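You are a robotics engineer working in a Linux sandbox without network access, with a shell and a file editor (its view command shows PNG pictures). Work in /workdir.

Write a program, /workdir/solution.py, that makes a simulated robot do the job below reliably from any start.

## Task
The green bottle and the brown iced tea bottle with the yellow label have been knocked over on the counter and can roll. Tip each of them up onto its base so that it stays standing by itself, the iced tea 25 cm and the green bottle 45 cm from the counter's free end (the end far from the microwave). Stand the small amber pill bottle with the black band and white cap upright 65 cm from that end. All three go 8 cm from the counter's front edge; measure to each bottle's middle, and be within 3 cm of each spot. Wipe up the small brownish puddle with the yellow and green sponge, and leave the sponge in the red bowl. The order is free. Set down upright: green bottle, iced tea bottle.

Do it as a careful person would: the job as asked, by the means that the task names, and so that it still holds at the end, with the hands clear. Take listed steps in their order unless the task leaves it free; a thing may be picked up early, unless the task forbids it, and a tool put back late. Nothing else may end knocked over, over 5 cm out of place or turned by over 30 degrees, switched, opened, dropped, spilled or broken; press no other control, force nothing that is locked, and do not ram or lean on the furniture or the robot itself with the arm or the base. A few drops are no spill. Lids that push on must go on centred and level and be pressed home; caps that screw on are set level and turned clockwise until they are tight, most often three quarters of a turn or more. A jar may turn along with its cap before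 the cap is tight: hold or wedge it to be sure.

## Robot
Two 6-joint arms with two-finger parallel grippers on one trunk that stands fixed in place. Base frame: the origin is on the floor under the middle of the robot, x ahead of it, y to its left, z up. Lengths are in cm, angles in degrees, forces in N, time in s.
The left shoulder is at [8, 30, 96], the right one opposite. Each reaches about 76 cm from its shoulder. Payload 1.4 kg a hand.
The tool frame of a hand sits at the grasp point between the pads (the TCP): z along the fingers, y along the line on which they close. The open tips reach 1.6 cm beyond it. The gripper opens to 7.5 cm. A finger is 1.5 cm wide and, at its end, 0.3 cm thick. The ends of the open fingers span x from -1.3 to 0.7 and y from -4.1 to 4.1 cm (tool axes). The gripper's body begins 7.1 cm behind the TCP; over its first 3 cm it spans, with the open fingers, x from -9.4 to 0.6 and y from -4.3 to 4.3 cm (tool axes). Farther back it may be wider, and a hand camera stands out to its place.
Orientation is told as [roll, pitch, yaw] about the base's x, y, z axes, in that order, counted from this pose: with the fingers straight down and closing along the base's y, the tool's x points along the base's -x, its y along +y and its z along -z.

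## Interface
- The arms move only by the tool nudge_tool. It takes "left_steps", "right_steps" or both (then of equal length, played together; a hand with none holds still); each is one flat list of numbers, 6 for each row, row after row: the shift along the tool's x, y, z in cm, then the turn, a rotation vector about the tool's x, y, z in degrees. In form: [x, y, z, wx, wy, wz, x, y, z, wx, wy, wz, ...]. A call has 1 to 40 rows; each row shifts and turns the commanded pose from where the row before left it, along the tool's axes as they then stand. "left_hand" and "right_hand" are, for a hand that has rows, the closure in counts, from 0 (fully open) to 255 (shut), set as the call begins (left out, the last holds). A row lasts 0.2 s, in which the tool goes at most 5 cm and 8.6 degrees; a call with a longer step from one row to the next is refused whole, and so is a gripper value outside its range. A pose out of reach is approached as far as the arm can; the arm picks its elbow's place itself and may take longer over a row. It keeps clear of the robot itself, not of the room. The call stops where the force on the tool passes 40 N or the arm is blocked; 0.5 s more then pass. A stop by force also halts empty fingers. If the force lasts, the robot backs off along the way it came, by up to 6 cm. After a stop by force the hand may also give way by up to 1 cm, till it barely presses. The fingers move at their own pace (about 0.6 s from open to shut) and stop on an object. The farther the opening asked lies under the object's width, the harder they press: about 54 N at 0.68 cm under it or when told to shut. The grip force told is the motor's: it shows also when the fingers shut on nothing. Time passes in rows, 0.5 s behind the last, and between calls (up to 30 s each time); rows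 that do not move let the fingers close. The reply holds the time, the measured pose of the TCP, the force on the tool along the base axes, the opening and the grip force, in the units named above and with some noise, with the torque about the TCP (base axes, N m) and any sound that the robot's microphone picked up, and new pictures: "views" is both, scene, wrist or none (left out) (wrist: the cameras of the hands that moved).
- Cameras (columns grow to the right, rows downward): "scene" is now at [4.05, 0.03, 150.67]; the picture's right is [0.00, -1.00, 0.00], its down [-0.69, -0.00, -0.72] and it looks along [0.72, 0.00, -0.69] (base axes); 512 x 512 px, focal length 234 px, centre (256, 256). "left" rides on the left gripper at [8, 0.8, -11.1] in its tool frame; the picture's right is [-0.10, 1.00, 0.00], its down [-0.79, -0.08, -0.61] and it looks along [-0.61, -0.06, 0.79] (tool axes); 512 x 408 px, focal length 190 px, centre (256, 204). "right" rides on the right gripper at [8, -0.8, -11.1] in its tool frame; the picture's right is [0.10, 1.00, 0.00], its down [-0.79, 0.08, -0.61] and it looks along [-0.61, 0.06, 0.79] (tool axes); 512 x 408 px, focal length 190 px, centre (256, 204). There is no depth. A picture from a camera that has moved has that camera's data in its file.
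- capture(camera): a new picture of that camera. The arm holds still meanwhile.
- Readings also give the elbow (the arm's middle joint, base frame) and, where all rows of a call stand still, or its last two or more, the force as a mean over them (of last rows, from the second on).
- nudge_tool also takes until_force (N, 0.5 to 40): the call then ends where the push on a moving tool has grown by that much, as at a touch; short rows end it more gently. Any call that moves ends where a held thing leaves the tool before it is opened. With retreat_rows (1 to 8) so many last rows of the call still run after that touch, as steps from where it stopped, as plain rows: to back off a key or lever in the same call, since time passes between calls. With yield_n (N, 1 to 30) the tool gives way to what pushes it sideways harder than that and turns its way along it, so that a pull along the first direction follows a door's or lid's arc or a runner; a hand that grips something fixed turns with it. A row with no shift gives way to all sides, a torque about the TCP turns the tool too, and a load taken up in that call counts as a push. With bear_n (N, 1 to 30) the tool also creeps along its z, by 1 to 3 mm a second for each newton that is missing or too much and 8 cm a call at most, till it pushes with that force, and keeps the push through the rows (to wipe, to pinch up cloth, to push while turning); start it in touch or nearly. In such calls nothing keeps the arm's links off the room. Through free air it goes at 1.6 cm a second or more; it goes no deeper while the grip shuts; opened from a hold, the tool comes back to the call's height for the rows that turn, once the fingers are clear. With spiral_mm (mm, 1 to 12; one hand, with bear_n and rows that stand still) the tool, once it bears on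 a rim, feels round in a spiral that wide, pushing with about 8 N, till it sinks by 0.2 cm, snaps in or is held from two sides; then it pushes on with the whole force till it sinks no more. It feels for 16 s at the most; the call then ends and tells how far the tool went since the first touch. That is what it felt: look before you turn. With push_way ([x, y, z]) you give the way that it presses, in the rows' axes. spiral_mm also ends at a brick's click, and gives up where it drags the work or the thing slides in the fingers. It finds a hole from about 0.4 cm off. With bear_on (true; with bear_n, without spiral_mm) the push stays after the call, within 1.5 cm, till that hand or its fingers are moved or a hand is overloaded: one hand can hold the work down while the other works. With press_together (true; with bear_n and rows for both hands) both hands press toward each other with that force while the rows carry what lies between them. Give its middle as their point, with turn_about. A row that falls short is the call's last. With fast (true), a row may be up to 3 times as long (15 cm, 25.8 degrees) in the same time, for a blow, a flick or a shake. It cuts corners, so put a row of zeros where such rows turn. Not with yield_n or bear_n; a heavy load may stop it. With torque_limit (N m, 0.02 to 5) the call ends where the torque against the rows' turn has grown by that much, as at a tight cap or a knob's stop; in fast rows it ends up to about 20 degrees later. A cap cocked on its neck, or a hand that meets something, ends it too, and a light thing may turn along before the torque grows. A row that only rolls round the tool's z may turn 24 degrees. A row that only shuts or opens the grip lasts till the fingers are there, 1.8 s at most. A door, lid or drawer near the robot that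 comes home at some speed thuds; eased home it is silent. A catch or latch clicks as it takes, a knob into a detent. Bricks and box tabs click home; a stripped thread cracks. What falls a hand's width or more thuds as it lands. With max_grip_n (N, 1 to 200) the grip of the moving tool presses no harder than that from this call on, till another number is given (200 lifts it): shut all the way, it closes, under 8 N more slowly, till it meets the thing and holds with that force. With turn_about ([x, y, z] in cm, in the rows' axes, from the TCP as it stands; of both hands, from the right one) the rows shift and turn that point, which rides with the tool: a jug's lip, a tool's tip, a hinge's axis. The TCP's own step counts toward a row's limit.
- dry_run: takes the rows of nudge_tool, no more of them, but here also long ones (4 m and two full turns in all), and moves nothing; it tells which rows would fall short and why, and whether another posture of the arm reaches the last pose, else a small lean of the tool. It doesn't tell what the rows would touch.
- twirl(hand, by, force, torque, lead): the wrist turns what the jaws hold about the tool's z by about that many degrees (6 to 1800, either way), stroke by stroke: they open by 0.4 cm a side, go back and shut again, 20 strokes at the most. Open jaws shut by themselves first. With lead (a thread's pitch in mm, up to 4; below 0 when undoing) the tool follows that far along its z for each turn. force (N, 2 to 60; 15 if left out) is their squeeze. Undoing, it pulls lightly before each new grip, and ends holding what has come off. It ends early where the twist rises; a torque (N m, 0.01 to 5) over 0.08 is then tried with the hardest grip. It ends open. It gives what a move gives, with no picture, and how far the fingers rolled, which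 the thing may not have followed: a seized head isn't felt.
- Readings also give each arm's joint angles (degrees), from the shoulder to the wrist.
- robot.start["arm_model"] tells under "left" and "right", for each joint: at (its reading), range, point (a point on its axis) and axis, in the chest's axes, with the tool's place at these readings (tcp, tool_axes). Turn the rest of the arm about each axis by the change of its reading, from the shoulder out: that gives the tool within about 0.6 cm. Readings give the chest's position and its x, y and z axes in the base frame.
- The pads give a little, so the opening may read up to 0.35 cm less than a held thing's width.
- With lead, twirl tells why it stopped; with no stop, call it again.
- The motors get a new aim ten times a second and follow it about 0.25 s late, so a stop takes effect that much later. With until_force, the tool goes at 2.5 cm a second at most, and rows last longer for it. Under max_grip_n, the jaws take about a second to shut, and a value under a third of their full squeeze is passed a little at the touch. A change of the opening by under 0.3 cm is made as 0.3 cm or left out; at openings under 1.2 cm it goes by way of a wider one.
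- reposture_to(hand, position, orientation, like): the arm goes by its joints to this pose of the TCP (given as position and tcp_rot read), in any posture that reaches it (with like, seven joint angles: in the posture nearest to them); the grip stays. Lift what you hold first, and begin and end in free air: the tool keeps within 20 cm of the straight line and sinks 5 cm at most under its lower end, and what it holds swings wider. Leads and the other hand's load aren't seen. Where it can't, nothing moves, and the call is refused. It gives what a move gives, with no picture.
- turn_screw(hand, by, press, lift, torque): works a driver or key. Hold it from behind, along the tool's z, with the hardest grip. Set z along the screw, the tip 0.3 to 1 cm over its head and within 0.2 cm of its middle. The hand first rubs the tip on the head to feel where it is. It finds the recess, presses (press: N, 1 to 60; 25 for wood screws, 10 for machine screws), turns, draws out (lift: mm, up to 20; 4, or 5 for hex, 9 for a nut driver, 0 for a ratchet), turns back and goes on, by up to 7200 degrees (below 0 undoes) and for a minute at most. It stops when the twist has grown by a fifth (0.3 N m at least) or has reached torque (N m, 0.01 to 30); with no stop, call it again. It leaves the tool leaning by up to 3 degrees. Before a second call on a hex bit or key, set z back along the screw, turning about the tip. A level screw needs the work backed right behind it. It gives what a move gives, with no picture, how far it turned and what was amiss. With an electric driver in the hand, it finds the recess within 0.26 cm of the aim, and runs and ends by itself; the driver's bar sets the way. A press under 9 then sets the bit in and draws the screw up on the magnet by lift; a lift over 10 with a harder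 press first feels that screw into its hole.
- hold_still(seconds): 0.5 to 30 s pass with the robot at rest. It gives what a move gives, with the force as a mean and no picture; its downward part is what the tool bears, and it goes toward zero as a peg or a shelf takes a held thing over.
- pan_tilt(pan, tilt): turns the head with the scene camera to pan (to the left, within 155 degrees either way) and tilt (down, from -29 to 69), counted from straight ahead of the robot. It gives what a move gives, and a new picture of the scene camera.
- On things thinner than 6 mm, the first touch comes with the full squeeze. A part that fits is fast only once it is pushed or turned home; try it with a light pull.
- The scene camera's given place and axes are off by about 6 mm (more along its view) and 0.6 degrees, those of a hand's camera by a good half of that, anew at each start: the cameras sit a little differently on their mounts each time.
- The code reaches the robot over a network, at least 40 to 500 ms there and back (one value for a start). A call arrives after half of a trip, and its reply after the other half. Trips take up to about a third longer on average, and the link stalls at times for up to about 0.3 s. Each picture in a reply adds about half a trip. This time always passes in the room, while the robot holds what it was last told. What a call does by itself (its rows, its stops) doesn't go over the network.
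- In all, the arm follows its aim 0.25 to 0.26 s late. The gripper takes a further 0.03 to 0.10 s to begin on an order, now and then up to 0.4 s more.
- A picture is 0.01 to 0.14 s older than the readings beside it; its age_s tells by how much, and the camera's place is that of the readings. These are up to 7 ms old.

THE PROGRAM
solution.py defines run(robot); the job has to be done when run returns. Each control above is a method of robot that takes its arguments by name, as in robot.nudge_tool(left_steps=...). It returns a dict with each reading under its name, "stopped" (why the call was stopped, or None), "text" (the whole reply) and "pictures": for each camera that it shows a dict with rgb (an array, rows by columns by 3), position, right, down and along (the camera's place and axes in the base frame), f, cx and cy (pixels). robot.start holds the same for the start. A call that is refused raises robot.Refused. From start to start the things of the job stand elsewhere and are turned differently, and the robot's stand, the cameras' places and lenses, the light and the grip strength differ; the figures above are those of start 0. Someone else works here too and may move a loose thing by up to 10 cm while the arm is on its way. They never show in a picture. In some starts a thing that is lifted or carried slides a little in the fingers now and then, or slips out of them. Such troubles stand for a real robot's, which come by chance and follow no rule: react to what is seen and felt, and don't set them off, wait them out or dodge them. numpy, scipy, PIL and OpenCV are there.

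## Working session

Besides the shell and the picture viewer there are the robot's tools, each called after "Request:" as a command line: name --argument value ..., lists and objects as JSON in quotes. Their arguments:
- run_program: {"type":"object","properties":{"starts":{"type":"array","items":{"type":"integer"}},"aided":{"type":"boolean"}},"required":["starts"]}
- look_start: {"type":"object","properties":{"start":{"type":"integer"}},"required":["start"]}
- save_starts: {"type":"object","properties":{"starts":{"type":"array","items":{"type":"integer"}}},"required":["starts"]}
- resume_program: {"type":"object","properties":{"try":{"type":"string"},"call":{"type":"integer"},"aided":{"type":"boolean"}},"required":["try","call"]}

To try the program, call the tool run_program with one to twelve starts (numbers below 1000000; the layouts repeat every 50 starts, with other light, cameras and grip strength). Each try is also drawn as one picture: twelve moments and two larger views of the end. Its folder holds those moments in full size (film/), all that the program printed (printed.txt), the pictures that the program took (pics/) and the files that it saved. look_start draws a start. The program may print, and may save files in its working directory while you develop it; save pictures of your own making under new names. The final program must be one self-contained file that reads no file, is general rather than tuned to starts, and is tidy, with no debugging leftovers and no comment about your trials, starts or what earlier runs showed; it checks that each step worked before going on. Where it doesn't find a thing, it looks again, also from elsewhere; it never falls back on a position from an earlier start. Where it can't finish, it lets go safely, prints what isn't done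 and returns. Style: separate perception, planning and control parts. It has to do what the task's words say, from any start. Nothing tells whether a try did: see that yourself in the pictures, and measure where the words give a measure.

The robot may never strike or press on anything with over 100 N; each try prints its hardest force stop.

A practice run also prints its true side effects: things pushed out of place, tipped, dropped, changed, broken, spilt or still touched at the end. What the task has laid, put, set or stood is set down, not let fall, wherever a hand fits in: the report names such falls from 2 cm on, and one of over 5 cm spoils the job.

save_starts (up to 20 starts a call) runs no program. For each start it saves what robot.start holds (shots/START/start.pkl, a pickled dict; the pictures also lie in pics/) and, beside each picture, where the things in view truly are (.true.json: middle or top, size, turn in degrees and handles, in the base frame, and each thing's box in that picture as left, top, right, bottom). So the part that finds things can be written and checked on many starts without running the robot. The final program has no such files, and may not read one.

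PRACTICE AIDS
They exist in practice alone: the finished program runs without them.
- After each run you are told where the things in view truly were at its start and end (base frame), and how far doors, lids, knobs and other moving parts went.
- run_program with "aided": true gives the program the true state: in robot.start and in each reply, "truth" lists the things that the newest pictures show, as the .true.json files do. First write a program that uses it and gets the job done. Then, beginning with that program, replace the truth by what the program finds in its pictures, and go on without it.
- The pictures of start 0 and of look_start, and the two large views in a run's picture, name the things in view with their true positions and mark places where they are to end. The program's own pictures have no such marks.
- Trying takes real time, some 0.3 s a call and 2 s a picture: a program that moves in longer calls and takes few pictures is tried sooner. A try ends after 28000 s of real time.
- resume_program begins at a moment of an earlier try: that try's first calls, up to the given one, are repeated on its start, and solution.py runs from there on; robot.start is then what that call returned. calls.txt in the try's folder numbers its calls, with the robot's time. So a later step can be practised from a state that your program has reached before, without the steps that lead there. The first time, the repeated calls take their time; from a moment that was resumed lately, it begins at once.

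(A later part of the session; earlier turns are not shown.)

```bash
cd /workdir; cat parts/30_percept*
```

```text
# ======================================================================================
# Perception
# ======================================================================================

COUNTER_COLOUR = np.array([1.10, 0.98, 0.91], np.float32)
SLAB_THICKNESS = 3.0
EDGE_BLUR = 0.5    # bright or coloured ground seems to reach so far over the counter's edges
GOOD_MATCH = 0.5
BALL = unit([p for p in product((-1, 0, 1), repeat=3) if any(p)])


def ramp(value, low, high):
    """Rises from 0 at low to 1 at high (falls if high is the smaller)."""
    return np.clip((value - low) / (high - low), 0, 1)


def between(value, low, high, soft):
    return ramp(value, low - soft, low + soft) * ramp(value, high + soft, high - soft)


COLOURS = {
    "green": lambda h, s, v: between(h, 88, 155, 8) * ramp(s, 0.14, 0.32) * ramp(v, 0.3, 0.5),
    "scourer": lambda h, s, v: between(h, 95, 162, 10) * ramp(s, 0.10, 0.24) * ramp(v, 0.4, 0.6),
    "teal": lambda h, s, v: between(h, 158, 205, 8) * ramp(s, 0.12, 0.34) * ramp(v, 0.35, 0.55),
    "yellow": lambda h, s, v: between(h, 37, 75, 6) * ramp(s, 0.25, 0.42) * ramp(v, 0.6, 0.9),
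    "amber": lambda h, s, v: between(h, 12, 45, 5) * ramp(s, 0.40, 0.60) * ramp(v, 0.4, 0.6),
    "brown": lambda h, s, v: between(h, 0, 30, 5) * ramp(s, 0.30, 0.50),
    "red": lambda h, s, v: between(h, -16, 7, 4) * ramp(s, 0.42, 0.66) * ramp(v, 0.25, 0.5),
    "white": lambda h, s, v: ramp(s, 0.35, 0.22) * ramp(v, 1.4, 2.1),
    "black": lambda h, s, v: ramp(v, 0.70, 0.42),
    "vivid": lambda h, s, v: ramp(s, 0.42, 0.58),
}
MIXTURES = {"label": ("yellow", "white"), "pills": ("amber", "white"),
            "sponge": ("yellow", "scourer"), "foreign": ("vivid", "white")}


def grid(x_range, y_range, per_cm, height=COUNTER_TOP):
    """Points of a level raster; rows run along x, columns along y."""
    x, y = np.meshgrid(np.arange(*x_range, 1 / per_cm), np.arange(*y_range, 1 / per_cm), indexing="ij")
    return np.stack([x, y, np.full_like(x, height)], -1)


def filled(vessel, contents):
    """A vessel's colour map, with that of its contents added inside its outline."""
    patch = np.ones((5, 5))
    inside = cv2.morphologyEx(np.uint8(vessel > 0.5), cv2.MORPH_CLOSE, patch)
    for contour in cv2.findContours(inside, cv2.RETR_EXTERNAL, cv2.CHAIN_APPROX_SIMPLE)[0]:
        cv2.fillConvexPoly(inside, cv2.convexHull(contour), 1)
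    return np.maximum(vessel, inside * cv2.dilate(contents, patch))


def camera_pose(picture):
    axes = np.stack([picture["right"], picture["down"], picture["along"]], 1)
    return frame(Rotation.from_matrix(axes).as_matrix(), picture["position"])


class View:
    """A picture, its camera's pose, and which of its pixels the robot may cover."""

    def __init__(self, picture, pose, robot_parts, counter=None, grey=None):
        self.pose, self.focal, self.counter = pose, picture["f"], counter
        self.centre = np.array([picture["cx"], picture["cy"]]) - 0.5
        self.rgb = np.asarray(picture["rgb"], np.float32)
        self.size = np.array(self.rgb.shape[1::-1])
        self.free = 1 - self.mask([(s[:, None, :3] + 1.08 * s[:, None, 3:] * BALL).reshape(-1, 3)
                                   for s in robot_parts], grow=2)
        self.grey = self.counter_colour() if grey is None else grey
        self.rgb = self.rgb * (COUNTER_COLOUR / self.grey)
        hue, saturation, value = cv2.split(cv2.cvtColor(self.rgb, cv2.COLOR_RGB2HSV))
        self.hsv = (hue + 60) % 360 - 60, saturation, value
        self.maps = {}

    def counter_colour(self):
        """The colour in which this camera shows the grey marble."""
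        points = self.hit(np.mgrid[:self.size[0]:4, :self.size[1]:4].T)
        inside = (self.counter.inset(points) > 2 if self.counter else
                  np.all(np.abs(points[..., :2] - [63, 12]) < [22, 28], -1))
        colours = self.rgb[::4, ::4]
        marble = inside & (self.free[::4, ::4] > 0) & (colours.min(2) > 0.6 * colours.max(2))
        colours = colours[marble] if marble.sum() > 50 else colours.reshape(-1, 3)
        return np.maximum(np.median(colours, 0), 5).astype(np.float32)

    def project(self, points):
        local = (points - self.pose[:3, 3]) @ self.pose[:3, :3]
        return self.centre + self.focal * local[..., :2] / np.maximum(local[..., 2:], 0.3)

    def rays(self, pixels):
        flat = (np.asarray(pixels, float) - self.centre) / self.focal
        return np.concatenate([flat, np.ones_like(flat[..., :1])], -1) @ self.pose[:3, :3].T

    def hit(self, pixels, height=COUNTER_TOP):
        """Where the pixels' rays meet a level plane."""
        rays = self.rays(pixels)
        return self.pose[:3, 3] + rays * (height - self.pose[2, 3]) / np.minimum(rays[..., 2:], -1e-3)

    def sample(self, image, points):
        pixels = np.clip(self.project(points), -10, 2000).astype(np.float32)
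        return cv2.remap(image, pixels[..., 0], pixels[..., 1], cv2.INTER_LINEAR)

    def outline(self, points):
        return cv2.convexHull(self.project(points).astype(np.float32))[:, 0]

    def mask(self, point_sets, grow=0):
        mask = np.zeros(self.size[::-1], np.uint8)
        for points in point_sets:
            if ((points - self.pose[:3, 3]) @ self.pose[:3, 2]).max() > 0.3:
                cv2.fillConvexPoly(mask, np.round(self.outline(points)).astype(np.int32), 1)
        return cv2.dilate(mask, np.ones((2 * grow + 1,) * 2, np.uint8)).astype(np.float32)

    def clear_of(self, things, grow=2):
        """Pixels that show neither the robot nor these things."""
        return self.free * (1 - self.mask([transform(t.pose, points) for t in things
                                           for _, points in t.kind.parts], grow))

    def share_in_sight(self, thing, others):
        shape = self.mask([transform(thing.pose, thing.kind.outline)])
        return (shape * self.clear_of(others, 0)).sum() / (shape.sum() + 20)

    def colour(self, name):
        """How much each pixel looks like a colour, from 0 to 1."""
        if name in self.maps:
            return self.maps[name]
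        if name in COLOURS:
            image = COLOURS[name](*self.hsv).astype(np.float32)
        elif name in MIXTURES:
            image = np.minimum(sum(self.colour(part) for part in MIXTURES[name]), 1)
        else:
            image = filled(self.colour("red"), self.colour("sponge"))
        return self.maps.setdefault(name, image)


# ---- the counter and the puddle ----------------------------------------------------------

def steps_along_rows(image, valid, width):
    """For each row that has one, the place of a clear fall from about 1 to about 0."""
    kernel = np.repeat([[1.0, -1.0]], width, 1) / width
    fall = cv2.filter2D(image, -1, kernel) * (cv2.blur(valid, (2 * width + 1, 1)) > 0.99)
    rows = np.flatnonzero(fall.max(1) > 0.7)
    return rows, fall.argmax(1)[rows]


def robust_line(u, v):
    """Slope, offset and supporters of the gently sloped line v(u) that most points lie on."""
    best = np.zeros(len(u), bool)
    for slope in np.arange(-0.15, 0.151, 0.01):
        offsets = v - slope * u
        near = np.abs(offsets[:, None] - offsets) < 0.5
        if near.size and near.sum(1).max() > best.sum():
            best = near[near.sum(1).argmax()]
    return (*np.polyfit(u[best], v[best], 1), best) if best.sum() >= 24 else None


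def find_counter(view):
    """The front edge is where the cabinet's wood ends, the free end where the wall does."""
    points = np.swapaxes(grid((15, 55), (-70, 80), 4, COUNTER_TOP - SLAB_THICKNESS), 0, 1)
    wood = view.sample(view.colour("brown"), points)
    front = points[steps_along_rows(wood, view.sample(view.free, points), 6)]
    points = grid((30, 90), (-100, 0), 4)
    wall = view.sample(view.colour("white"), points)
    end = points[steps_along_rows(wall, view.sample(view.free, points), 16)]
    front_line, end_line = robust_line(front[:, 1], front[:, 0]), robust_line(end[:, 0], end[:, 1])
    if front_line is None or end_line is None:
        return None
    slope, offset, _ = front_line
    end = end[end_line[2]].mean(0) - [0, 0.125, 0]
    y = (end[1] + slope * (end[0] - offset)) / (1 + slope**2)
    corner = [offset + slope * y - EDGE_BLUR, y - EDGE_BLUR, COUNTER_TOP]
    return Counter(frame(turn("z", -np.degrees(np.arctan(slope))), corner))


def brown_tint(view, points, per_cm, things):
    """How much yellower than the bare marble each raster point is; 0 where it is hidden."""
    seen = view.sample(view.clear_of(things), points) > 0.99
    plain = (view.sample(view.colour("vivid"), points) < 0.5) & (view.sample(view.colour("sponge"), points) < 0.8)
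    seen &= cv2.erode(np.uint8(plain), np.ones((3, 3))) > 0
    weight = cv2.GaussianBlur(np.float32(seen), (0, 0), 0.6 * per_cm)
    rgb = cv2.GaussianBlur(view.sample(view.rgb, points) * seen[..., None], (0, 0), 0.6 * per_cm)
    tint = np.log((rgb[..., 1] + 0.05 * weight + 1e-6) / (rgb[..., 2] + 0.05 * weight + 1e-6))
    if not seen.any():
        return np.zeros_like(tint), seen
    return np.where(seen, tint - np.median(tint[seen]), 0), seen


def find_puddle(view, counter, things):
    """Points on the counter that the largest brownish patch covers."""
    points = transform(counter.pose, grid((1, 56), (2, 125), 3, 0.0).reshape(-1, 3))
    points = points.reshape(165, -1, 3)
    tint, _ = brown_tint(view, points, 3, things)
    count, labels = cv2.connectedComponents(np.uint8(tint > 0.055))
    cores = [np.sum((labels == n) & (tint > 0.09)) for n in range(1, count)]
    if not cores or max(cores) < 8 * 3**2:
        return None
    return points[labels == 1 + np.argmax(cores)]


# ---- things ------------------------------------------------------------------------------

class Window:
    """Compares a thing's coloured outline with the part of a view around it."""

    def __init__(self, view, thing, margin=2.5, others=()):
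        self.view, self.kind = view, thing.kind
        self.per_cm = view.focal / max(np.linalg.norm(thing.middle - view.pose[:3, 3]), 10)
        pixels = view.project(transform(thing.pose, thing.kind.outline))
        low = np.clip(pixels.min(0) - margin * self.per_cm, 0, view.size - 8).astype(int)
        high = np.clip(pixels.max(0) + margin * self.per_cm, low + 8, view.size).astype(int)
        self.stride = int(np.ceil(np.sqrt(np.prod(high - low) / 5000)))
        rows, columns = (slice(low[i], high[i], self.stride) for i in (1, 0))
        self.pixels = np.mgrid[rows, columns][::-1].reshape(2, -1).T.astype(np.float32)

        def cut(image):
            size = self.stride | 1
            return cv2.blur(image, (size, size))[rows, columns].ravel()

        wall = cut(view.colour("white")) * (view.counter.inset(view.hit(self.pixels)) < 0)
        self.weight = cut(view.clear_of(others, 0) if others else view.free) * (1 - wall)
        if thing.kind is BOWL:
            self.weight *= 1 - cut(view.colour("sponge") * (1 - view.colour("bowl")))
        self.seen = {colour: cut(view.colour(colour)) for colour, _ in thing.kind.parts if colour}

    def outside(self, pose):
        """For each part, from the farthest on: its colour and each pixel's distance from it."""
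        eye = (self.view.pose[:3, 3] - pose[:3, 3]) @ pose[:3, 2]
        for colour, points in sorted(self.kind.parts, key=lambda p: -abs(p[1][:, 2].mean() - eye)):
            corners = self.view.outline(transform(pose, points))
            edges = np.roll(corners, -1, 0) - corners
            normals = np.float32(unit(edges[:, ::-1] * [1, -1]))
            yield colour, (normals @ self.pixels.T - (normals * corners).sum(1)[:, None]).max(0)

    def painted(self, pose, softness=1.0):
        """How much of each pixel each colour should cover."""
        paint = dict.fromkeys([*self.seen, None], 0.0)
        for colour, distance in self.outside(pose):
            cover = np.clip(0.5 - (distance - 0.3) / (1.5 * softness * self.stride), 0, 1)
            for name, before in paint.items():
                paint[name] = np.maximum(before, cover) if name == colour else before * (1 - cover)
        return paint

    def misfit(self, pose, softness):
        paint = self.painted(pose, softness)
        return np.concatenate([self.weight * (paint[colour] - seen * (1 - 0.7 * paint[None]))
                               for colour, seen in self.seen.items()])

    def match(self, pose):
        """About 1 if each colour fills its part and stays out of the surroundings."""
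        distance = np.min([distance for _, distance in self.outside(pose)], 0) / self.per_cm
        around = self.weight * (distance > 0.4) * (distance < 1.4)
        paint, scores, sizes = self.painted(pose), [], []
        for colour, seen in self.seen.items():
            inside = paint[colour] * self.weight
            scores.append(inside @ seen / (inside.sum() + 1) - 1.5 * around @ seen / (around.sum() + 1))
            sizes.append(min(inside.sum() * (self.stride / self.per_cm) ** 2 / 4, 1))
        return np.dot(scores, sizes) / max(sum(sizes), 1)


RESTING = np.array([3.0, 3.0, 0.0, 0.0, 0.0, 30.0])


def refine(views, thing, freedom=RESTING, axes=np.eye(3), pivot=None, others=()):
    """Fit a thing's pose to views. Freedom: the likely shifts and turns along the given axes."""
    pivot = thing.middle if pivot is None else pivot
    free = np.flatnonzero(freedom)

    def moved(values):
        change = np.zeros(6)
        change[free] = values * np.where(free < 3, 1, 8)
        twist = Rotation.from_rotvec(axes @ change[3:], degrees=True).as_matrix()
        return frame(twist, pivot - twist @ pivot + axes @ change[:3]) @ thing.pose

    spread = freedom[free] / np.where(free < 3, 1, 8)
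    values = np.zeros(len(free))
    for softness, margin in ((3.0, 4.0), (1.0, 1.8)):
        windows = [Window(view, Thing(thing.kind, moved(values)), margin, others) for view in views]

        def residuals(v):
            return np.concatenate([w.misfit(moved(v), softness) for w in windows] + [2 * v / spread])

        def slopes(v):
            here = residuals(v)
            return np.stack([(residuals(v + 0.03 * step) - here) / 0.03 for step in np.eye(len(v))], 1)

        values = least_squares(residuals, values, slopes, method="lm", max_nfev=14, xtol=1e-3).x
    return Thing(thing.kind, moved(values)), [w.match(moved(values)) for w in windows]


def resting_guesses(view, kind, pixel):
    """Ways in which a thing could rest so that its marker part shows at this pixel."""
    guesses = [standing(kind, (0, 0))]
    if kind in BOTTLES:
        guesses += [lying(kind, (0, 0), yaw) for yaw in range(0, 360, 20)]
    if kind is SPONGE:
        guesses = [resting(kind, turn("xz", angles))
                   for angles in product(range(0, 360, 90), range(0, 180, 30))]
    for guess in guesses:
        centre = guess.pose[:3, 3] + guess.axis * kind.marker[1]
        yield Thing(kind, shifted(guess.pose, view.hit(pixel, centre[2]) - centre))


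def blobs(view, mask, counter, least_area):
    """Pixels of each patch of the mask that is over the counter and large enough (cm2)."""
    count, labels, stats, centres = cv2.connectedComponentsWithStats(np.uint8(mask))
    for n in range(1, count):
        place = view.hit(centres[n], COUNTER_TOP + 5)
        area = stats[n, cv2.CC_STAT_AREA] * (np.linalg.norm(place - view.pose[:3, 3]) / view.focal) ** 2
        if area > least_area and counter.inset(place) > -6 and counter.local(place)[1] < 135:
            yield np.argwhere(labels == n)[:, ::-1]


def find_thing(view, counter, kind, others=()):
    """The best match for a kind of thing that rests on the counter, and how good it is."""
    marked = view.colour(kind.marker[0]) * view.clear_of(others, 0) > 0.5
    marked = cv2.morphologyEx(np.uint8(marked), cv2.MORPH_OPEN, np.ones((4, 4)))
    rough = [(Window(view, guess, others=others).match(guess.pose), guess)
             for pixels in blobs(view, marked, counter, 4.0)
             for guess in resting_guesses(view, kind, pixels.mean(0))
             if counter.inset(guess.middle) > 0]
    chosen = []
    for _, guess in sorted(rough, key=lambda pair: -pair[0]):
        if not any(close(guess.pose, other.pose, 8, 45) for other in chosen):
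            chosen.append(guess)
    chosen = chosen[:4] + [guess for guess in chosen[4:] if guess.tall][:1]
    fits = [refine([view], guess, others=others) for guess in chosen]
    fits = [(thing, match * ramp(view.share_in_sight(thing, others), 0, 0.6)) for thing, (match,) in fits]
    return max(fits, key=lambda fit: fit[1], default=(None, 0.0))


def find_things(view, counter, known):
    """The known things and the others that a view shows; a better match has first claim to a place."""
    things = dict(known)
    for _ in range(2):
        fits = [find_thing(view, counter, kind, list(things.values()))
                for kind in KINDS if kind not in things]
        for thing, match in sorted(fits, key=lambda fit: -fit[1]):
            note("found", thing and thing.kind.name, match, thing and counter.local(thing.middle), thing and thing.axis)
            if match > GOOD_MATCH and all(other.distance(thing.middle) > 0 for other in things.values()):
                things[thing.kind] = thing
        if BOWL in things and holds_sponge(view, things[BOWL], [things[k] for k in BOTTLES if k in things]):
            things[SPONGE] = Thing(SPONGE, shifted(things[BOWL].pose, 2 * UP))
    return things


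def holds_sponge(view, bowl, bottles):
    mouth = view.mask([transform(bowl.pose, band(4.0, BOWL.height, 5.0))]) * view.clear_of(bottles)
    note("sponge share", (mouth * view.colour("sponge")).sum() / (mouth.sum() + 1))
    return (mouth * view.colour("sponge")).sum() > 0.06 * mouth.sum() + 5


def is_gone(view, thing, others):
    """Whether a view shows the place of a thing, but not the thing."""
    return (view.share_in_sight(thing, others) > 0.7
            and Window(view, thing, others=others).match(thing.pose) < 0.6 * GOOD_MATCH)


def find_again(views, thing, others):
    """Where a resting thing is now, near its last place or else anywhere; or None."""
    freedom = np.array([2.0, 2.0, 0.2 if thing.kind in BOTTLES else 0.0, 0.0, 0.0, 15.0])
    thing, matches = refine(views, thing, freedom, others=others)
    note("again", thing.kind.name, np.array(matches))
    if max(matches) < 1.2 * GOOD_MATCH or matches[0] < 0.8 * GOOD_MATCH:
        fits = [find_thing(view, view.counter, thing.kind, others) for view in views]
        fits = [refine(views, found, others=others) for found, _ in fits if found] + [(thing, matches)]
        thing, matches = max(fits, key=lambda fit: sum(fit[1]))
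        note("searched", thing.kind.name, np.array(matches))
    return thing if max(matches) > 0.8 * GOOD_MATCH else None


def find_clutter(view, counter, things):
    """Upright cylinders around whatever else stands on the counter."""
    odd = cv2.morphologyEx(np.uint8(view.colour("foreign") * view.clear_of(things, 3) > 0.5),
                           cv2.MORPH_CLOSE, np.ones((3, 3)))
    top = grid((0, COUNTER_DEPTH + 1), (0, 141), 1 / 4, 0.0).reshape(-1, 3)
    odd = cv2.morphologyEx(odd * np.uint8(view.mask([transform(counter.pose, top + [1, 1, 0])])),
                           cv2.MORPH_OPEN, np.ones((7, 7)))
    clutter = []
    for pixels in blobs(view, odd, counter, 12.0):
        eye = view.pose[:3, 3]
        ground = (view.hit(pixels) - eye)[:, :2]
        away = unit(ground.mean(0))
        near, far = (ground @ away).min(), (ground @ away).max()
        radius = np.clip(np.ptp(ground @ [-away[1], away[0]]) / 2, 3, 6)
        height = np.clip((eye[2] - COUNTER_TOP) * (1 - (near + 2 * radius) / far) + 4, 8, 28)
        clutter.append(cylinder(eye[:2] + away * (near + radius), radius, height))
    return clutter


# ---- a thing between the fingers -----------------------------------------------------------

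def edges(view, kind, blur):
    """Which way the colours rise at each pixel; about 1 long at clear edges, whatever the light."""
    rgb = np.log(view.rgb + 0.15)
    image = np.dstack([rgb - 0.6 * rgb.mean(2, keepdims=True), view.colour(kind.marker[0])])
    image = cv2.GaussianBlur(image, (0, 0), blur)
    slopes = [cv2.Sobel(image, -1, 1 - axis, axis) * blur for axis in (0, 1)]
    size = np.sqrt(sum(slope**2 for slope in slopes).sum(2, keepdims=True))
    return [slope * view.free[..., None] / (size + 0.4) for slope in slopes]


class Likeness:
    """How a thing looked when it was gripped; later views tell from this how it has slid."""

    BLURS = (6, 3, 1.5)
    STEP = np.array([0.08, 0.08, 0.4, 0.7, 0.4])    # along the tool's x and z, about its x, y, z
    WIDE = np.array(list(product(range(-6, 7), range(-6, 7), [0], range(-4, 5), [0])))
    NEAR = np.array(list(product((0, -1, 1), repeat=5)))

    def __init__(self, view, thing):
        shown = cv2.erode(view.free, np.ones((7, 7))) * (1 - view.clear_of([thing], 3))
        pixels = np.argwhere(shown > 0.5)[:, ::-1]
        rays = unit(view.rays(np.random.default_rng(0).permutation(pixels)[:1200]))
        points = view.pose[:3, 3] + rays
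        for _ in range(25):
            points += rays * (thing.distance(points)[:, None] - 0.2)
        points = np.vstack([points[thing.distance(points) < 0.3], thing.middle])
        self.points = transform(np.linalg.inv(thing.pose), points)
        self.looks = [[view.sample(slope, points[None]) for slope in edges(view, thing.kind, blur)]
                      for blur in self.BLURS]
        self.recognised = True

    def follow(self, view, tool, load):
        """How the load lies in the tool's frame now."""
        def slid(changes):
            return frame(spin(changes[..., 2:]), changes[..., [0, 0, 1]] * [1, 0, 1]) @ load.pose

        def score(changes, slopes, looks):
            points = transform(tool @ slid(changes), self.points)
            alike = sum((view.sample(slope, points) * look).sum((1, 2)) for slope, look in zip(slopes, looks))
            return alike / (np.square(looks).sum() + 10) - 0.004 * np.linalg.norm(changes / self.STEP, axis=1)

        best = np.zeros(5)
        for blur, looks in zip(self.BLURS, self.looks):
            slopes = edges(view, load.kind, blur)
            for steps in [self.WIDE] * (blur == self.BLURS[0]) + [self.NEAR / 2] * 3:
                changes = np.vstack([np.zeros(5), best + steps * blur * self.STEP])
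                scores = score(changes, slopes, looks)
                best = changes[scores.argmax()]
        note("in hand", len(self.points), best, scores[0], scores.max())
        self.recognised = scores.max() > 0.35
        return Thing(load.kind, slid(best)) if scores.max() > max(scores[0] + 0.05, 0.15) else load


# ---- where a hand's camera really is -----------------------------------------------------

FINGERTIPS = np.array([[0.38, -3.98, 1.0], [0.38, 3.98, 1.0]])


def find_mount(picture, mount):
    """The camera's pose on the hand, from where the open fingertips stand out against the wall."""
    view, tips = View(picture, mount, [], grey=COUNTER_COLOUR), []
    for column, row in np.round(view.project(FINGERTIPS)).astype(int) - 22:
        grey = view.rgb[row:row + 44, column:column + 44].mean(2)
        dark = np.argwhere(grey < 0.5 * grey.max())
        if len(dark) < 60 or dark[0, 0] == 0:
            return mount
        tips.append(dark[:60].mean(0)[::-1] + (column, row))
    across = [np.eye(3) - np.outer(ray, ray) for ray in unit(view.rays(tips))]
    eye = np.linalg.solve(sum(across), sum(a @ tip for a, tip in zip(across, FINGERTIPS)))
    note("mount", eye - mount[:3, 3])
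    return frame(mount[:3, :3], eye) if np.linalg.norm(eye - mount[:3, 3]) < 2 else mount


def marble(view, points, counter, things):
    """The counter's pattern on a raster of 4 points a cm, and where it is in sight."""
    seen = (view.sample(view.clear_of(things, 3), points) > 0.99) & (counter.inset(points) > 0.5)
    grey = np.log(view.rgb.mean(2) + 0.1)
    fine = cv2.resize(points.astype(np.float32), None, fx=2, fy=2, interpolation=cv2.INTER_LINEAR)
    grey = cv2.resize(view.sample(grey, fine), points.shape[1::-1], interpolation=cv2.INTER_AREA)

    def smooth(sigma):
        weight = cv2.GaussianBlur(np.float32(seen), (0, 0), sigma)
        return cv2.GaussianBlur(grey * seen, (0, 0), sigma) / np.maximum(weight, 1e-3)

    return np.float32(np.tanh((smooth(1.2) - smooth(7.0)) / 0.15) * seen), seen


def pattern_matches(wrist, scene, counter, things, search):
    """Pixels of the wrist view and the places on the counter that the scene view gives them."""
    half, reach = 12, int(4 * search)
    eye = wrist.pose[:3, 3]
    middle = eye + 14 * wrist.pose[:3, 2]
    points = grid((-30, 30), (-30, 30), 4) + middle * [1, 1, 0]
    (near, near_seen), (far, far_seen) = (marble(v, points, counter, things) for v in (wrist, scene))
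    near_seen &= unit(points - eye)[..., 2] < -0.3
    pixels, places = [], []
    starts = range(half + reach, len(points) - half - reach, 10)
    for i, j in product(starts, starts):
        patch = np.s_[i - half:i + half + 1, j - half:j + half + 1]
        if near_seen[patch].mean() < 0.8 or far_seen[patch].mean() < 0.7:
            continue
        area = far[i - half - reach:i + half + reach + 1, j - half - reach:j + half + reach + 1]
        scores = cv2.matchTemplate(area, near[patch], cv2.TM_CCOEFF_NORMED)
        a, b = np.unravel_index(scores.argmax(), scores.shape)
        if scores[a, b] < 0.5 or min(a, b) == 0 or max(a, b) == 2 * reach:
            continue
        peak = [(s[0] - s[2]) / (2 * (s[0] - 2 * s[1] + s[2]) - 1e-9)
                for s in (scores[a - 1:a + 2, b], scores[a, b - 1:b + 2])]
        pixels.append(wrist.project(points[i, j]))
        places.append(points[i, j] + np.array([a - reach + peak[0], b - reach + peak[1], 0]) / 4)
    return np.reshape(pixels, (-1, 2)), np.reshape(places, (-1, 3))


def locate_hand(wrist, tool, scene, counter, things):
    """Move a wrist view to where its pattern fits the scene view; the tool's pose, or None."""
    expected, pivot = wrist.pose, tool[:3, 3]
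    spread = np.array([0.8, 0.8, 0.8, 4.0, 4.0, 4.0])

    def correction(change):
        twist = Rotation.from_rotvec(change[3:], degrees=True).as_matrix()
        return frame(twist, pivot - twist @ pivot + change[:3])

    change, agreeing = np.zeros(6), 0
    for search in (4.5, 3.0, 1.5, 1.0):
        pixels, places = pattern_matches(wrist, scene, counter, things, search)

        def gaps(c):
            wrist.pose = correction(c) @ expected
            return np.linalg.norm(wrist.hit(pixels) - places, axis=1)

        def residuals(c, tolerance):
            wrist.pose = correction(c) @ expected
            gap = (wrist.hit(pixels) - places)[:, :2]
            size = (gap**2).sum(1, keepdims=True) / tolerance**2 + 1e-9
            return np.concatenate([(gap / 0.3 * np.sqrt(np.log1p(size) / size)).ravel(), c / spread])

        for tolerance in (search / 3, search / 5):
            change = least_squares(residuals, change, args=(tolerance,), max_nfev=30).x
        agreeing = np.sum(gaps(change) < 0.3)
    if agreeing < 12 or np.any(np.abs(change) > 3.5 * spread):
        wrist.pose = expected
        return None
    return correction(change) @ tool
```

```bash
cd /workdir; cat parts/40_plan*
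```

```text
# ======================================================================================
# Planning
# ======================================================================================

PARKED = np.array([-80.0, -25.0, 90.0, 55.0, 90.0, 0.0])
CAMERA = frame(turn("zy", [90, -37.6]), [8.0, 0.0, -11.1])
TRUNK = Thing(Kind("trunk", (), ((0, 160, None, 9.0),)), frame())
ROOM = 2.0          # wanted between the robot and anything else
AMPLE_ROOM = 4.5    # between it and loose things, where that can be had
JOINT_ROOM = 12.0   # wanted between a joint and its limit
USABLE = 0.25       # the least share of either that will do
LIFT = 3.0


class Trouble(Exception):
    """A step cannot be planned, or did not go as planned."""


class Space:
    """The room that an arm has. Its fingers may come close to the counter and to `near`."""

    def __init__(self, arm, counter, obstacles, near=(), opening=FULL_OPENING, load=None):
        self.arm, self.load = arm, load
        self.obstacles, self.near = [counter, TRUNK, *near, *obstacles], [counter, *near]
        self.loose = np.arange(len(self.obstacles)) >= 2 + len(near)
        groups = arm.hand_spheres(opening)
        if load is not None:
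            groups.append(placed(load.pose, load.kind.spheres))
        self.hand = np.vstack(groups)
        self.fingers = len(groups[0]) + len(groups[1])

    def gaps(self, joints):
        """For each obstacle, the distance of each of the arm's spheres from it."""
        links = np.concatenate(self.arm.link_spheres(joints), -2)[..., 2:, :] + [0, 0, 0, 0.5]
        spheres = np.concatenate([placed(self.arm.pose(joints), self.hand), links], -2)
        for obstacle in self.obstacles:
            yield obstacle, obstacle.distance(spheres[..., :3]) - spheres[..., 3]

    def clearances(self, joints):
        return np.stack([gap.min(-1) for _, gap in self.gaps(joints)], -1)

    def rate(self, poses):
        """From 1 (ample room) down, for each row of tool poses that belong together."""
        joints = self.arm.joints(poses)
        rating = np.minimum(self.arm.margin(joints).min(-1) / JOINT_ROOM, 1)
        reached = rating > USABLE
        if reached.any():
            for (obstacle, gap), loose in zip(self.gaps(joints[reached]), self.loose):
                if any(obstacle is other for other in self.near):
                    gap[..., :self.fingers] *= 5
                room = gap.min((-1, -2))
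                share = np.interp(room, (0, ROOM, AMPLE_ROOM), (0, 0.7 if loose else 1, 1))
                rating[reached] = np.minimum(rating[reached], share)
        return rating

    def route(self, start, goal):
        """Joint angles along a free way that passes loose things widely if it can."""
        for room in (AMPLE_ROOM, ROOM):
            path = self.way(start, goal, np.where(self.loose, room, ROOM))
            if path is not None:
                return path
        raise Trouble(f"the {self.arm.side} arm finds no free way")

    def way(self, start, goal, wanted):
        """A way with the wanted clearances, or None; a load is kept low if it can be."""
        ends = np.stack([start, goal])
        at_ends = self.clearances(ends) - 0.2
        joint_room = min(6.0, self.arm.margin(ends).min() - 0.5)

        def free(path):
            room = (at_ends + 0.06 * joint_distance(path[:, None], ends)[..., None]).min(1)
            clear = self.clearances(path) > np.minimum(room, wanted)
            return (self.arm.margin(path) > joint_room) & clear.all(-1)

        direct = joint_line(start, goal)
        for path in ([self.level(direct)] if self.load else []) + [direct]:
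            if free(path).all():
                return path
        stops = connect(start, goal, free)
        return stops and joint_line(*shorten(stops, free))

    def level(self, path):
        """The same way, with the load's lowest point passing evenly from end to end."""
        poses = self.arm.pose(path)
        lowest = transform(poses @ self.load.pose, self.load.kind.outline)[..., 2].min(-1)
        poses[:, 2, 3] += np.linspace(lowest[0], lowest[-1], len(path)) - lowest
        return self.arm.joints(poses)


def joint_distance(a, b):
    return np.linalg.norm((a - b) * [1, 1, 1, 0.6, 0.5, 0.3], axis=-1)


def joint_line(*stops):
    return np.vstack([np.linspace(a, b, int(joint_distance(a, b) / 1.5) + 2)
                      for a, b in zip(stops, stops[1:])])


def connect(start, goal, free):
    """Stops of a free way in joint space, from two random trees that grow toward each other."""
    random = np.random.default_rng(0)
    trees = [[start]], [[goal]]

    def grow(tree, target, steps):
        branch = min(tree, key=lambda branch: joint_distance(branch[-1], target))
        path = joint_line(branch[-1], target)[:steps]
        count = np.argmin(np.append(free(path), False))
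        if count > 1:
            tree.append(branch + [path[count - 1]])
        return tree[-1], count == len(path)

    for attempt in range(600):
        near = start + random.random() * (goal - start) + random.normal(0, 35, 6)
        branch, _ = grow(trees[attempt % 2], near - [0, 15, 10, 0, 0, 0], 16)
        other, met = grow(trees[1 - attempt % 2], branch[-1], None)
        if met:
            return (branch + other[-2::-1])[::(-1) ** attempt]
    return None


def shorten(stops, free):
    random = np.random.default_rng(0)
    for _ in range(60):
        i, j = sorted(random.random(2) * (len(stops) - 1))
        a, b = (stops[int(t)] + t % 1 * (stops[int(t) + 1] - stops[int(t)]) for t in (i, j))
        if int(i) < int(j) and free(joint_line(a, b)).all():
            stops = stops[:int(i) + 1] + [a, b] + stops[int(j) + 1:]
    return stops


# ---- grips, and the sites where things are taken and put -----------------------------------

def hover(tool, tall):
    """Where the open hand waits before it takes a thing, and goes after letting go.
    Over a low thing it slants by 45 degrees at most, so that its camera sees the counter."""
    closing, ahead = tool[..., :3, 1], tool[..., :3, 2] * [1, 1, 0]
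    offset = 4 * UP - 7 * unit(ahead) if tall else 7.5 * UP - 2.5 * ahead
    slant = np.degrees(np.arctan2(-tool[..., 2, 0:1], -tool[..., 2, 2:3]))
    steeper = frame(spin(np.maximum(slant - 45, 0) * [0, not tall, 0]))
    return shifted(tool, offset - closing * (offset * closing).sum(-1, keepdims=True)) @ steeper


def counter_in_sight(counter, tool):
    """From 0 to 1: whether the hand's camera sees enough marble to tell where it is."""
    camera = tool @ CAMERA
    pixels = np.array(list(product(np.linspace(-0.9, 0.9, 7), np.linspace(-0.9, 0.3, 5), [1])))
    rays = unit(pixels @ np.swapaxes(camera[..., :3, :3], -1, -2))
    fall = np.maximum(-rays[..., 2], 1e-3)
    reach = (camera[..., 2:3, 3] - COUNTER_TOP) / fall
    inside = counter.inset(camera[..., None, :3, 3] + rays * reach[..., None]) > 1.5
    return np.minimum((inside * (fall > 0.3) * np.clip(reach, 0, 35) ** 2 / fall).sum(-1) / 12000, 1)


def way_out(arm, world, tool):
    """The pose to which an open hand best backs off from whatever lies between its fingers."""
    ends = np.array([shifted(backed(tool, back), rise * UP) for back, rise in product((7, 4, 1), (5, 8, 2))])
    joints = arm.joints(ends)
    room = Space(arm, world.counter, world.others()).clearances(joints).min(-1)
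    rating = np.minimum(arm.margin(joints) / JOINT_ROOM, np.nan_to_num(room) / ROOM)
    return ends[np.minimum(rating, 0.5).argmax()]


@cache
def grips(kind):
    """Poses that a thing can have in the tool's frame, and what speaks against each."""
    along, offsets, depth, best = (([1, 0, 0], (-3, -2, -1, 0, 1, 2, 3), 0.0, 35) if kind is SPONGE
                                   else (UP, (-1.5, 0, 1.5), 0.4, 57))
    spheres = np.vstack(Arm("left").hand_spheres(FULL_OPENING)[2:])
    found = []
    for slant, offset in product(range(-120, 121, 5), offsets):
        tool = frame(turn("y", -slant) @ FINGERS_DOWN, kind.hold * UP + offset * np.array(along))
        grip = np.linalg.inv(backed(tool, -depth))
        room = (Thing(kind, grip).distance(spheres[:, :3]) - spheres[:, 3]).min()
        if room > 0.7:
            flat = 0.001 * max(abs(slant) - 55, 0) ** 2 if kind is SPONGE else 0.0
            found.append((grip, 0.06 * abs(offset) + 0.005 * abs(abs(slant) - best) + flat
                          + 0.4 * max(ROOM - room, 0)))
    return found


def spins(step):
    """Turns of a thing about its own axis."""
    return frame(spin(np.arange(0, 360, step)[:, None] * UP))


@dataclass
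class Site:
    """Alternatives for a thing, each one pose or a run of poses, and their costs."""

    kind: Kind
    poses: np.ndarray
    costs: np.ndarray
    opening: float = FULL_OPENING
    bowl: Thing = None

    @property
    def tall(self):
        return Thing(self.kind, self.poses[0, 0]).tall

    def only(self, keep):
        return replace(self, poses=self.poses[keep], costs=self.costs[keep])

    def clear_of(self, things, room):
        spheres = placed(self.poses, self.kind.spheres)
        keep = np.ones(len(self.poses), bool)
        for thing in things:
            keep &= (thing.distance(spheres[..., :3]) - spheres[..., 3]).min((1, 2)) > room
        return self.only(keep)

    def above(self, tool):
        """From where the hand lowers the thing."""
        if self.bowl:
            rise = np.clip(COUNTER_TOP + 11.5 - tool[..., 2, 3:], 3.0, 6.5)
            return shifted(tool, rise * UP - 2.5 * tool[..., :3, 2] * [1, 1, 0])
        return shifted(tool, LIFT * UP)

    def rate(self, arm, world, grip):
        """The tool's poses and a score for each alternative; -inf where it will not do."""
        tools = self.poses @ np.linalg.inv(grip)
        near = [self.bowl] if self.bowl else []
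        space = Space(arm, world.counter, world.others(self.kind, *(t.kind for t in near)), near,
                      self.opening)
        away = [] if self.bowl else [hover(tools[:, -1:], self.tall)]
        poses = np.concatenate([tools, self.above(tools[:, :1]), *away], 1)
        rating, lean = space.rate(poses), np.abs(tools[:, 0, 2, 1])
        usable = (rating > USABLE) & (lean < 0.45)
        rating[usable] -= 0.6 * (1 - counter_in_sight(world.counter, poses[usable, -1]))
        return tools, np.where(usable, rating - self.costs - lean, -np.inf)

    def best(self, arm, world, grip, like=None):
        """The tool's poses and the score of the best alternative, or of one like a given pose."""
        if not len(self.poses):
            return None, -np.inf
        tools, scores = self.rate(arm, world, grip)
        if like is not None:
            scores = scores - 2 * np.maximum(np.linalg.norm(tools[:, 0, :3, :3] - like[:3, :3], axis=(1, 2)) - 0.1, 0)
        return tools[scores.argmax()], scores.max()

    def worth(self, arm, world, grip):
        """The best score. The bowl, near the end of the reach, may be farther than it looks."""
        score = self.best(arm, world, grip)[1]
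        if not self.bowl or not np.isfinite(score):
            return score
        shift = frame(position=1.7 * unit((self.bowl.middle - arm.base) * [1, 1, 0]))
        farther = replace(self, poses=shift @ self.poses, bowl=self.bowl.moved(shift))
        return 0.7 * score + 0.3 * max(farther.best(arm, world, grip)[1], -4)


def site_of(thing):
    """A resting thing, in all the poses that the closing fingers will take alike."""
    if thing.kind is not SPONGE:
        poses = thing.pose @ spins(10 if thing.tall else 12)
        return Site(thing.kind, poses[:, None], np.zeros(len(poses)))
    angles = np.array(list(product((0, 180), (-10, -5, 0, 5, 10), (-10, -5, 0, 5, 10))), float)
    height = transform(thing.pose, SPONGE.outline)[:, 2].max() - SPONGE.height + SPONGE.hold
    grip_point = frame(turn("z", bearing(thing.pose[:3, 0])), [*thing.middle[:2], height])
    grip_point = shifted(grip_point, 0.06 * np.abs(angles[:, 1:2]) * UP)    # room for the lower finger
    poses = grip_point @ frame(turn("zxz", angles)) @ frame(position=-SPONGE.hold * UP)
    return Site(SPONGE, poses[:, None], 0.02 * np.abs(angles[:, 1]) + 0.006 * angles[:, 2] ** 2)


def toppling_way(world):
    """Where to push a sponge that stands on its edge: onto its foam, if there is room for that."""
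    sponge = world.things[SPONGE]

    def room(way):
        place = sponge.middle + 5 * way
        return min(6, world.counter.inset(place), *(t.distance(place) for t in world.others(SPONGE)))

    return max(-sponge.axis, sponge.axis, key=room)


def upright_on_spot(world, kind):
    poses = standing(kind, world.counter.spot(kind)).pose @ spins(6)
    return Site(kind, poses[:, None], np.zeros(len(poses))).clear_of(world.others(kind), 1.0)


def into_bowl(arms, world):
    """Ways for the sponge to lie in the bowl or to hang just over that; low and level is best."""
    bowl, poses, costs = world.things[BOWL], [], []
    for arm, short, swing, pitch, height in product(
            arms, (0, 0.8, 1.6, 2.4), (-16, 0, 16), (-24, -16, -8, 0, 8, 16, 24), (3.7, 4.3, 4.9, 5.5, 6.2, 7.0, 8.0)):
        outward = bearing(bowl.middle - arm.base)
        centre = bowl.pose[:3, 3] - short * heading(outward) + height * UP
        poses.append(backed(frame(turn("yz", [-pitch, outward + swing]), centre), SPONGE.height / 2))
        costs.append(0.15 * short + 0.006 * abs(pitch) + 0.3 * (height - 3.7))
    poses = (np.array(poses)[:, None] @ spins(180)).reshape(-1, 1, 4, 4)
    hollow = Thing(replace(BOWL, tubes=[(*tube[:3], 20.0) for tube in BOWL.tubes]), bowl.pose)
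    return Site(SPONGE, poses, np.repeat(costs, 2), SPONGE.width + 0.6, bowl).clear_of([hollow], 0.0)


def across_puddle(world):
    """The two ends of each of the sponge's strokes that together cover the puddle."""
    def span(values, inset):
        half = max(np.ptp(values) / 2 - inset, 0.5)
        return (values.min() + values.max()) / 2 + np.array([-half, half])

    lanes = int(np.hypot(*np.ptp(world.puddle[:, :2], axis=0)) / 3.5) + 1
    runs, costs = [], []
    for yaw, inset in product(range(0, 360, 12), (-1.5, 0.5, 2.5)):
        rotation, ends = turn("z", yaw), []
        along, across, _ = (world.puddle @ rotation).T
        for lane in np.linspace(*span(across, 1.2), max(lanes, 2)):
            beside = np.abs(across - lane)
            stroke = span(along[beside < beside.min() + 2.5], inset)
            ends += [(end, lane, COUNTER_TOP) for end in stroke]
        runs.append(frame(rotation, ends @ rotation.T))
        costs.append(0.1 * (inset + 1.5))
    return Site(SPONGE, np.array(runs), np.array(costs), SPONGE.width).clear_of(world.others(SPONGE), 1.5)


def free_places(world, thing, upright):
    """Where a thing may rest for a while, and how many poses belong to each place."""
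    kind, tall = thing.kind, upright and thing.kind in BOTTLES
    rest = standing if upright or kind is SPONGE else lying
    yaws = [0] if tall else range(0, 180, 20) if kind is SPONGE else range(0, 360, 30)
    depths = (7.5, 11, 16, 22) if kind is SPONGE else (15, 21, 27)
    poses = np.array([rest(kind, world.counter.point(depth, from_end), yaw).pose
                      for depth, from_end, yaw in product(depths, range(20, 106, 5), yaws)])
    spots = [standing(other, world.counter.spot(other)) for other in BOTTLES if other is not kind]
    wet = [] if world.puddle is None else [cylinder(world.puddle.mean(0), 7, 3)]
    site = Site(kind, poses[:, None], 0.004 * level_distance(poses[:, :3, 3], thing.middle))
    site = site.clear_of(world.others(kind) + spots + wet, 4.0)
    alike = spins(20 if tall else 180)
    return Site(kind, (site.poses @ alike).reshape(-1, 1, 4, 4), site.costs.repeat(len(alike))), len(alike)


def stopover(arms, world, thing, target):
    """Free places, the best of which let a thing be taken anew and brought to a target."""
    site, alike = free_places(world, thing, thing.upright)
    onward = np.full(len(site.poses), -2.0)
    for arm, (grip, cost) in product(arms, grips(thing.kind)):
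        score = target.worth(arm, world, grip) - cost
        if len(onward) and np.isfinite(score):
            onward = np.maximum(onward, site.rate(arm, world, grip)[1] + score + 2)
    onward = onward.reshape(-1, alike).max(1).repeat(alike)
    return replace(site, costs=site.costs + np.max(onward, initial=0) - onward)


def target_of(arms, world, kind):
    """Where a thing has to go next."""
    if kind in BOTTLES:
        return upright_on_spot(world, kind)
    return into_bowl(arms, world) if world.puddle is None else across_puddle(world)


def open_tasks(world):
    """The things that still have to be handled, and why."""
    tasks = {kind: f"the {kind.name} does not stand on its spot"
             for kind in BOTTLES if not world.on_spot(kind)}
    if world.puddle is not None:
        tasks[SPONGE] = "the puddle is not wiped up, and the sponge is not put away"
    elif not world.sponge_in_bowl:
        tasks[SPONGE] = "the sponge is not in the bowl"
    return tasks


@dataclass
class Grasp:
    arm: Arm
    grip: np.ndarray
    tool: np.ndarray
    score: float


def best_grasp(arms, world, thing, target, like=None, failed=()):
    """The grasp that best serves both for taking a thing and for its target, or None.
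    Up to a point, the earlier choice `like` is kept to and failed ones are shunned."""
    source, options = site_of(thing), []
    for arm, (grip, cost) in product(arms, grips(thing.kind)):
        tools, score = source.best(arm, world, grip, like and like.tool)
        if np.isfinite(score):
            doubts = sum(other.arm is arm and close(other.grip, grip, 9, 12) for other in failed)
            doubts += like is not None and grip is not like.grip
            options.append(Grasp(arm, grip, tools[0], score - cost - 0.2 * doubts))
    best = None
    for grasp in sorted(options, key=lambda grasp: -grasp.score):
        if best and grasp.score + 1 <= best.score:
            break
        score = grasp.score + target.worth(grasp.arm, world, grasp.grip)
        if score > (best.score if best else -np.inf):
            best = replace(grasp, score=score)
    return best


def next_move(arms, world, failed):
    """A kind of thing, a grasp, and a stopover if no thing can go straight to its target."""
    kinds = sorted(open_tasks(world), key=lambda kind: len(failed[kind]))
    for direct, kind in product((True, False), kinds):
        if kind not in world.things or (kind is SPONGE and BOWL not in world.things):
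            continue
        thing, target = world.things[kind], target_of(arms, world, kind)
        detour = None if direct else stopover(arms, world, thing, target)
        grasp = best_grasp(arms, world, thing, detour or target, failed=failed[kind])
        if grasp:
            return kind, grasp, detour
    return None
```

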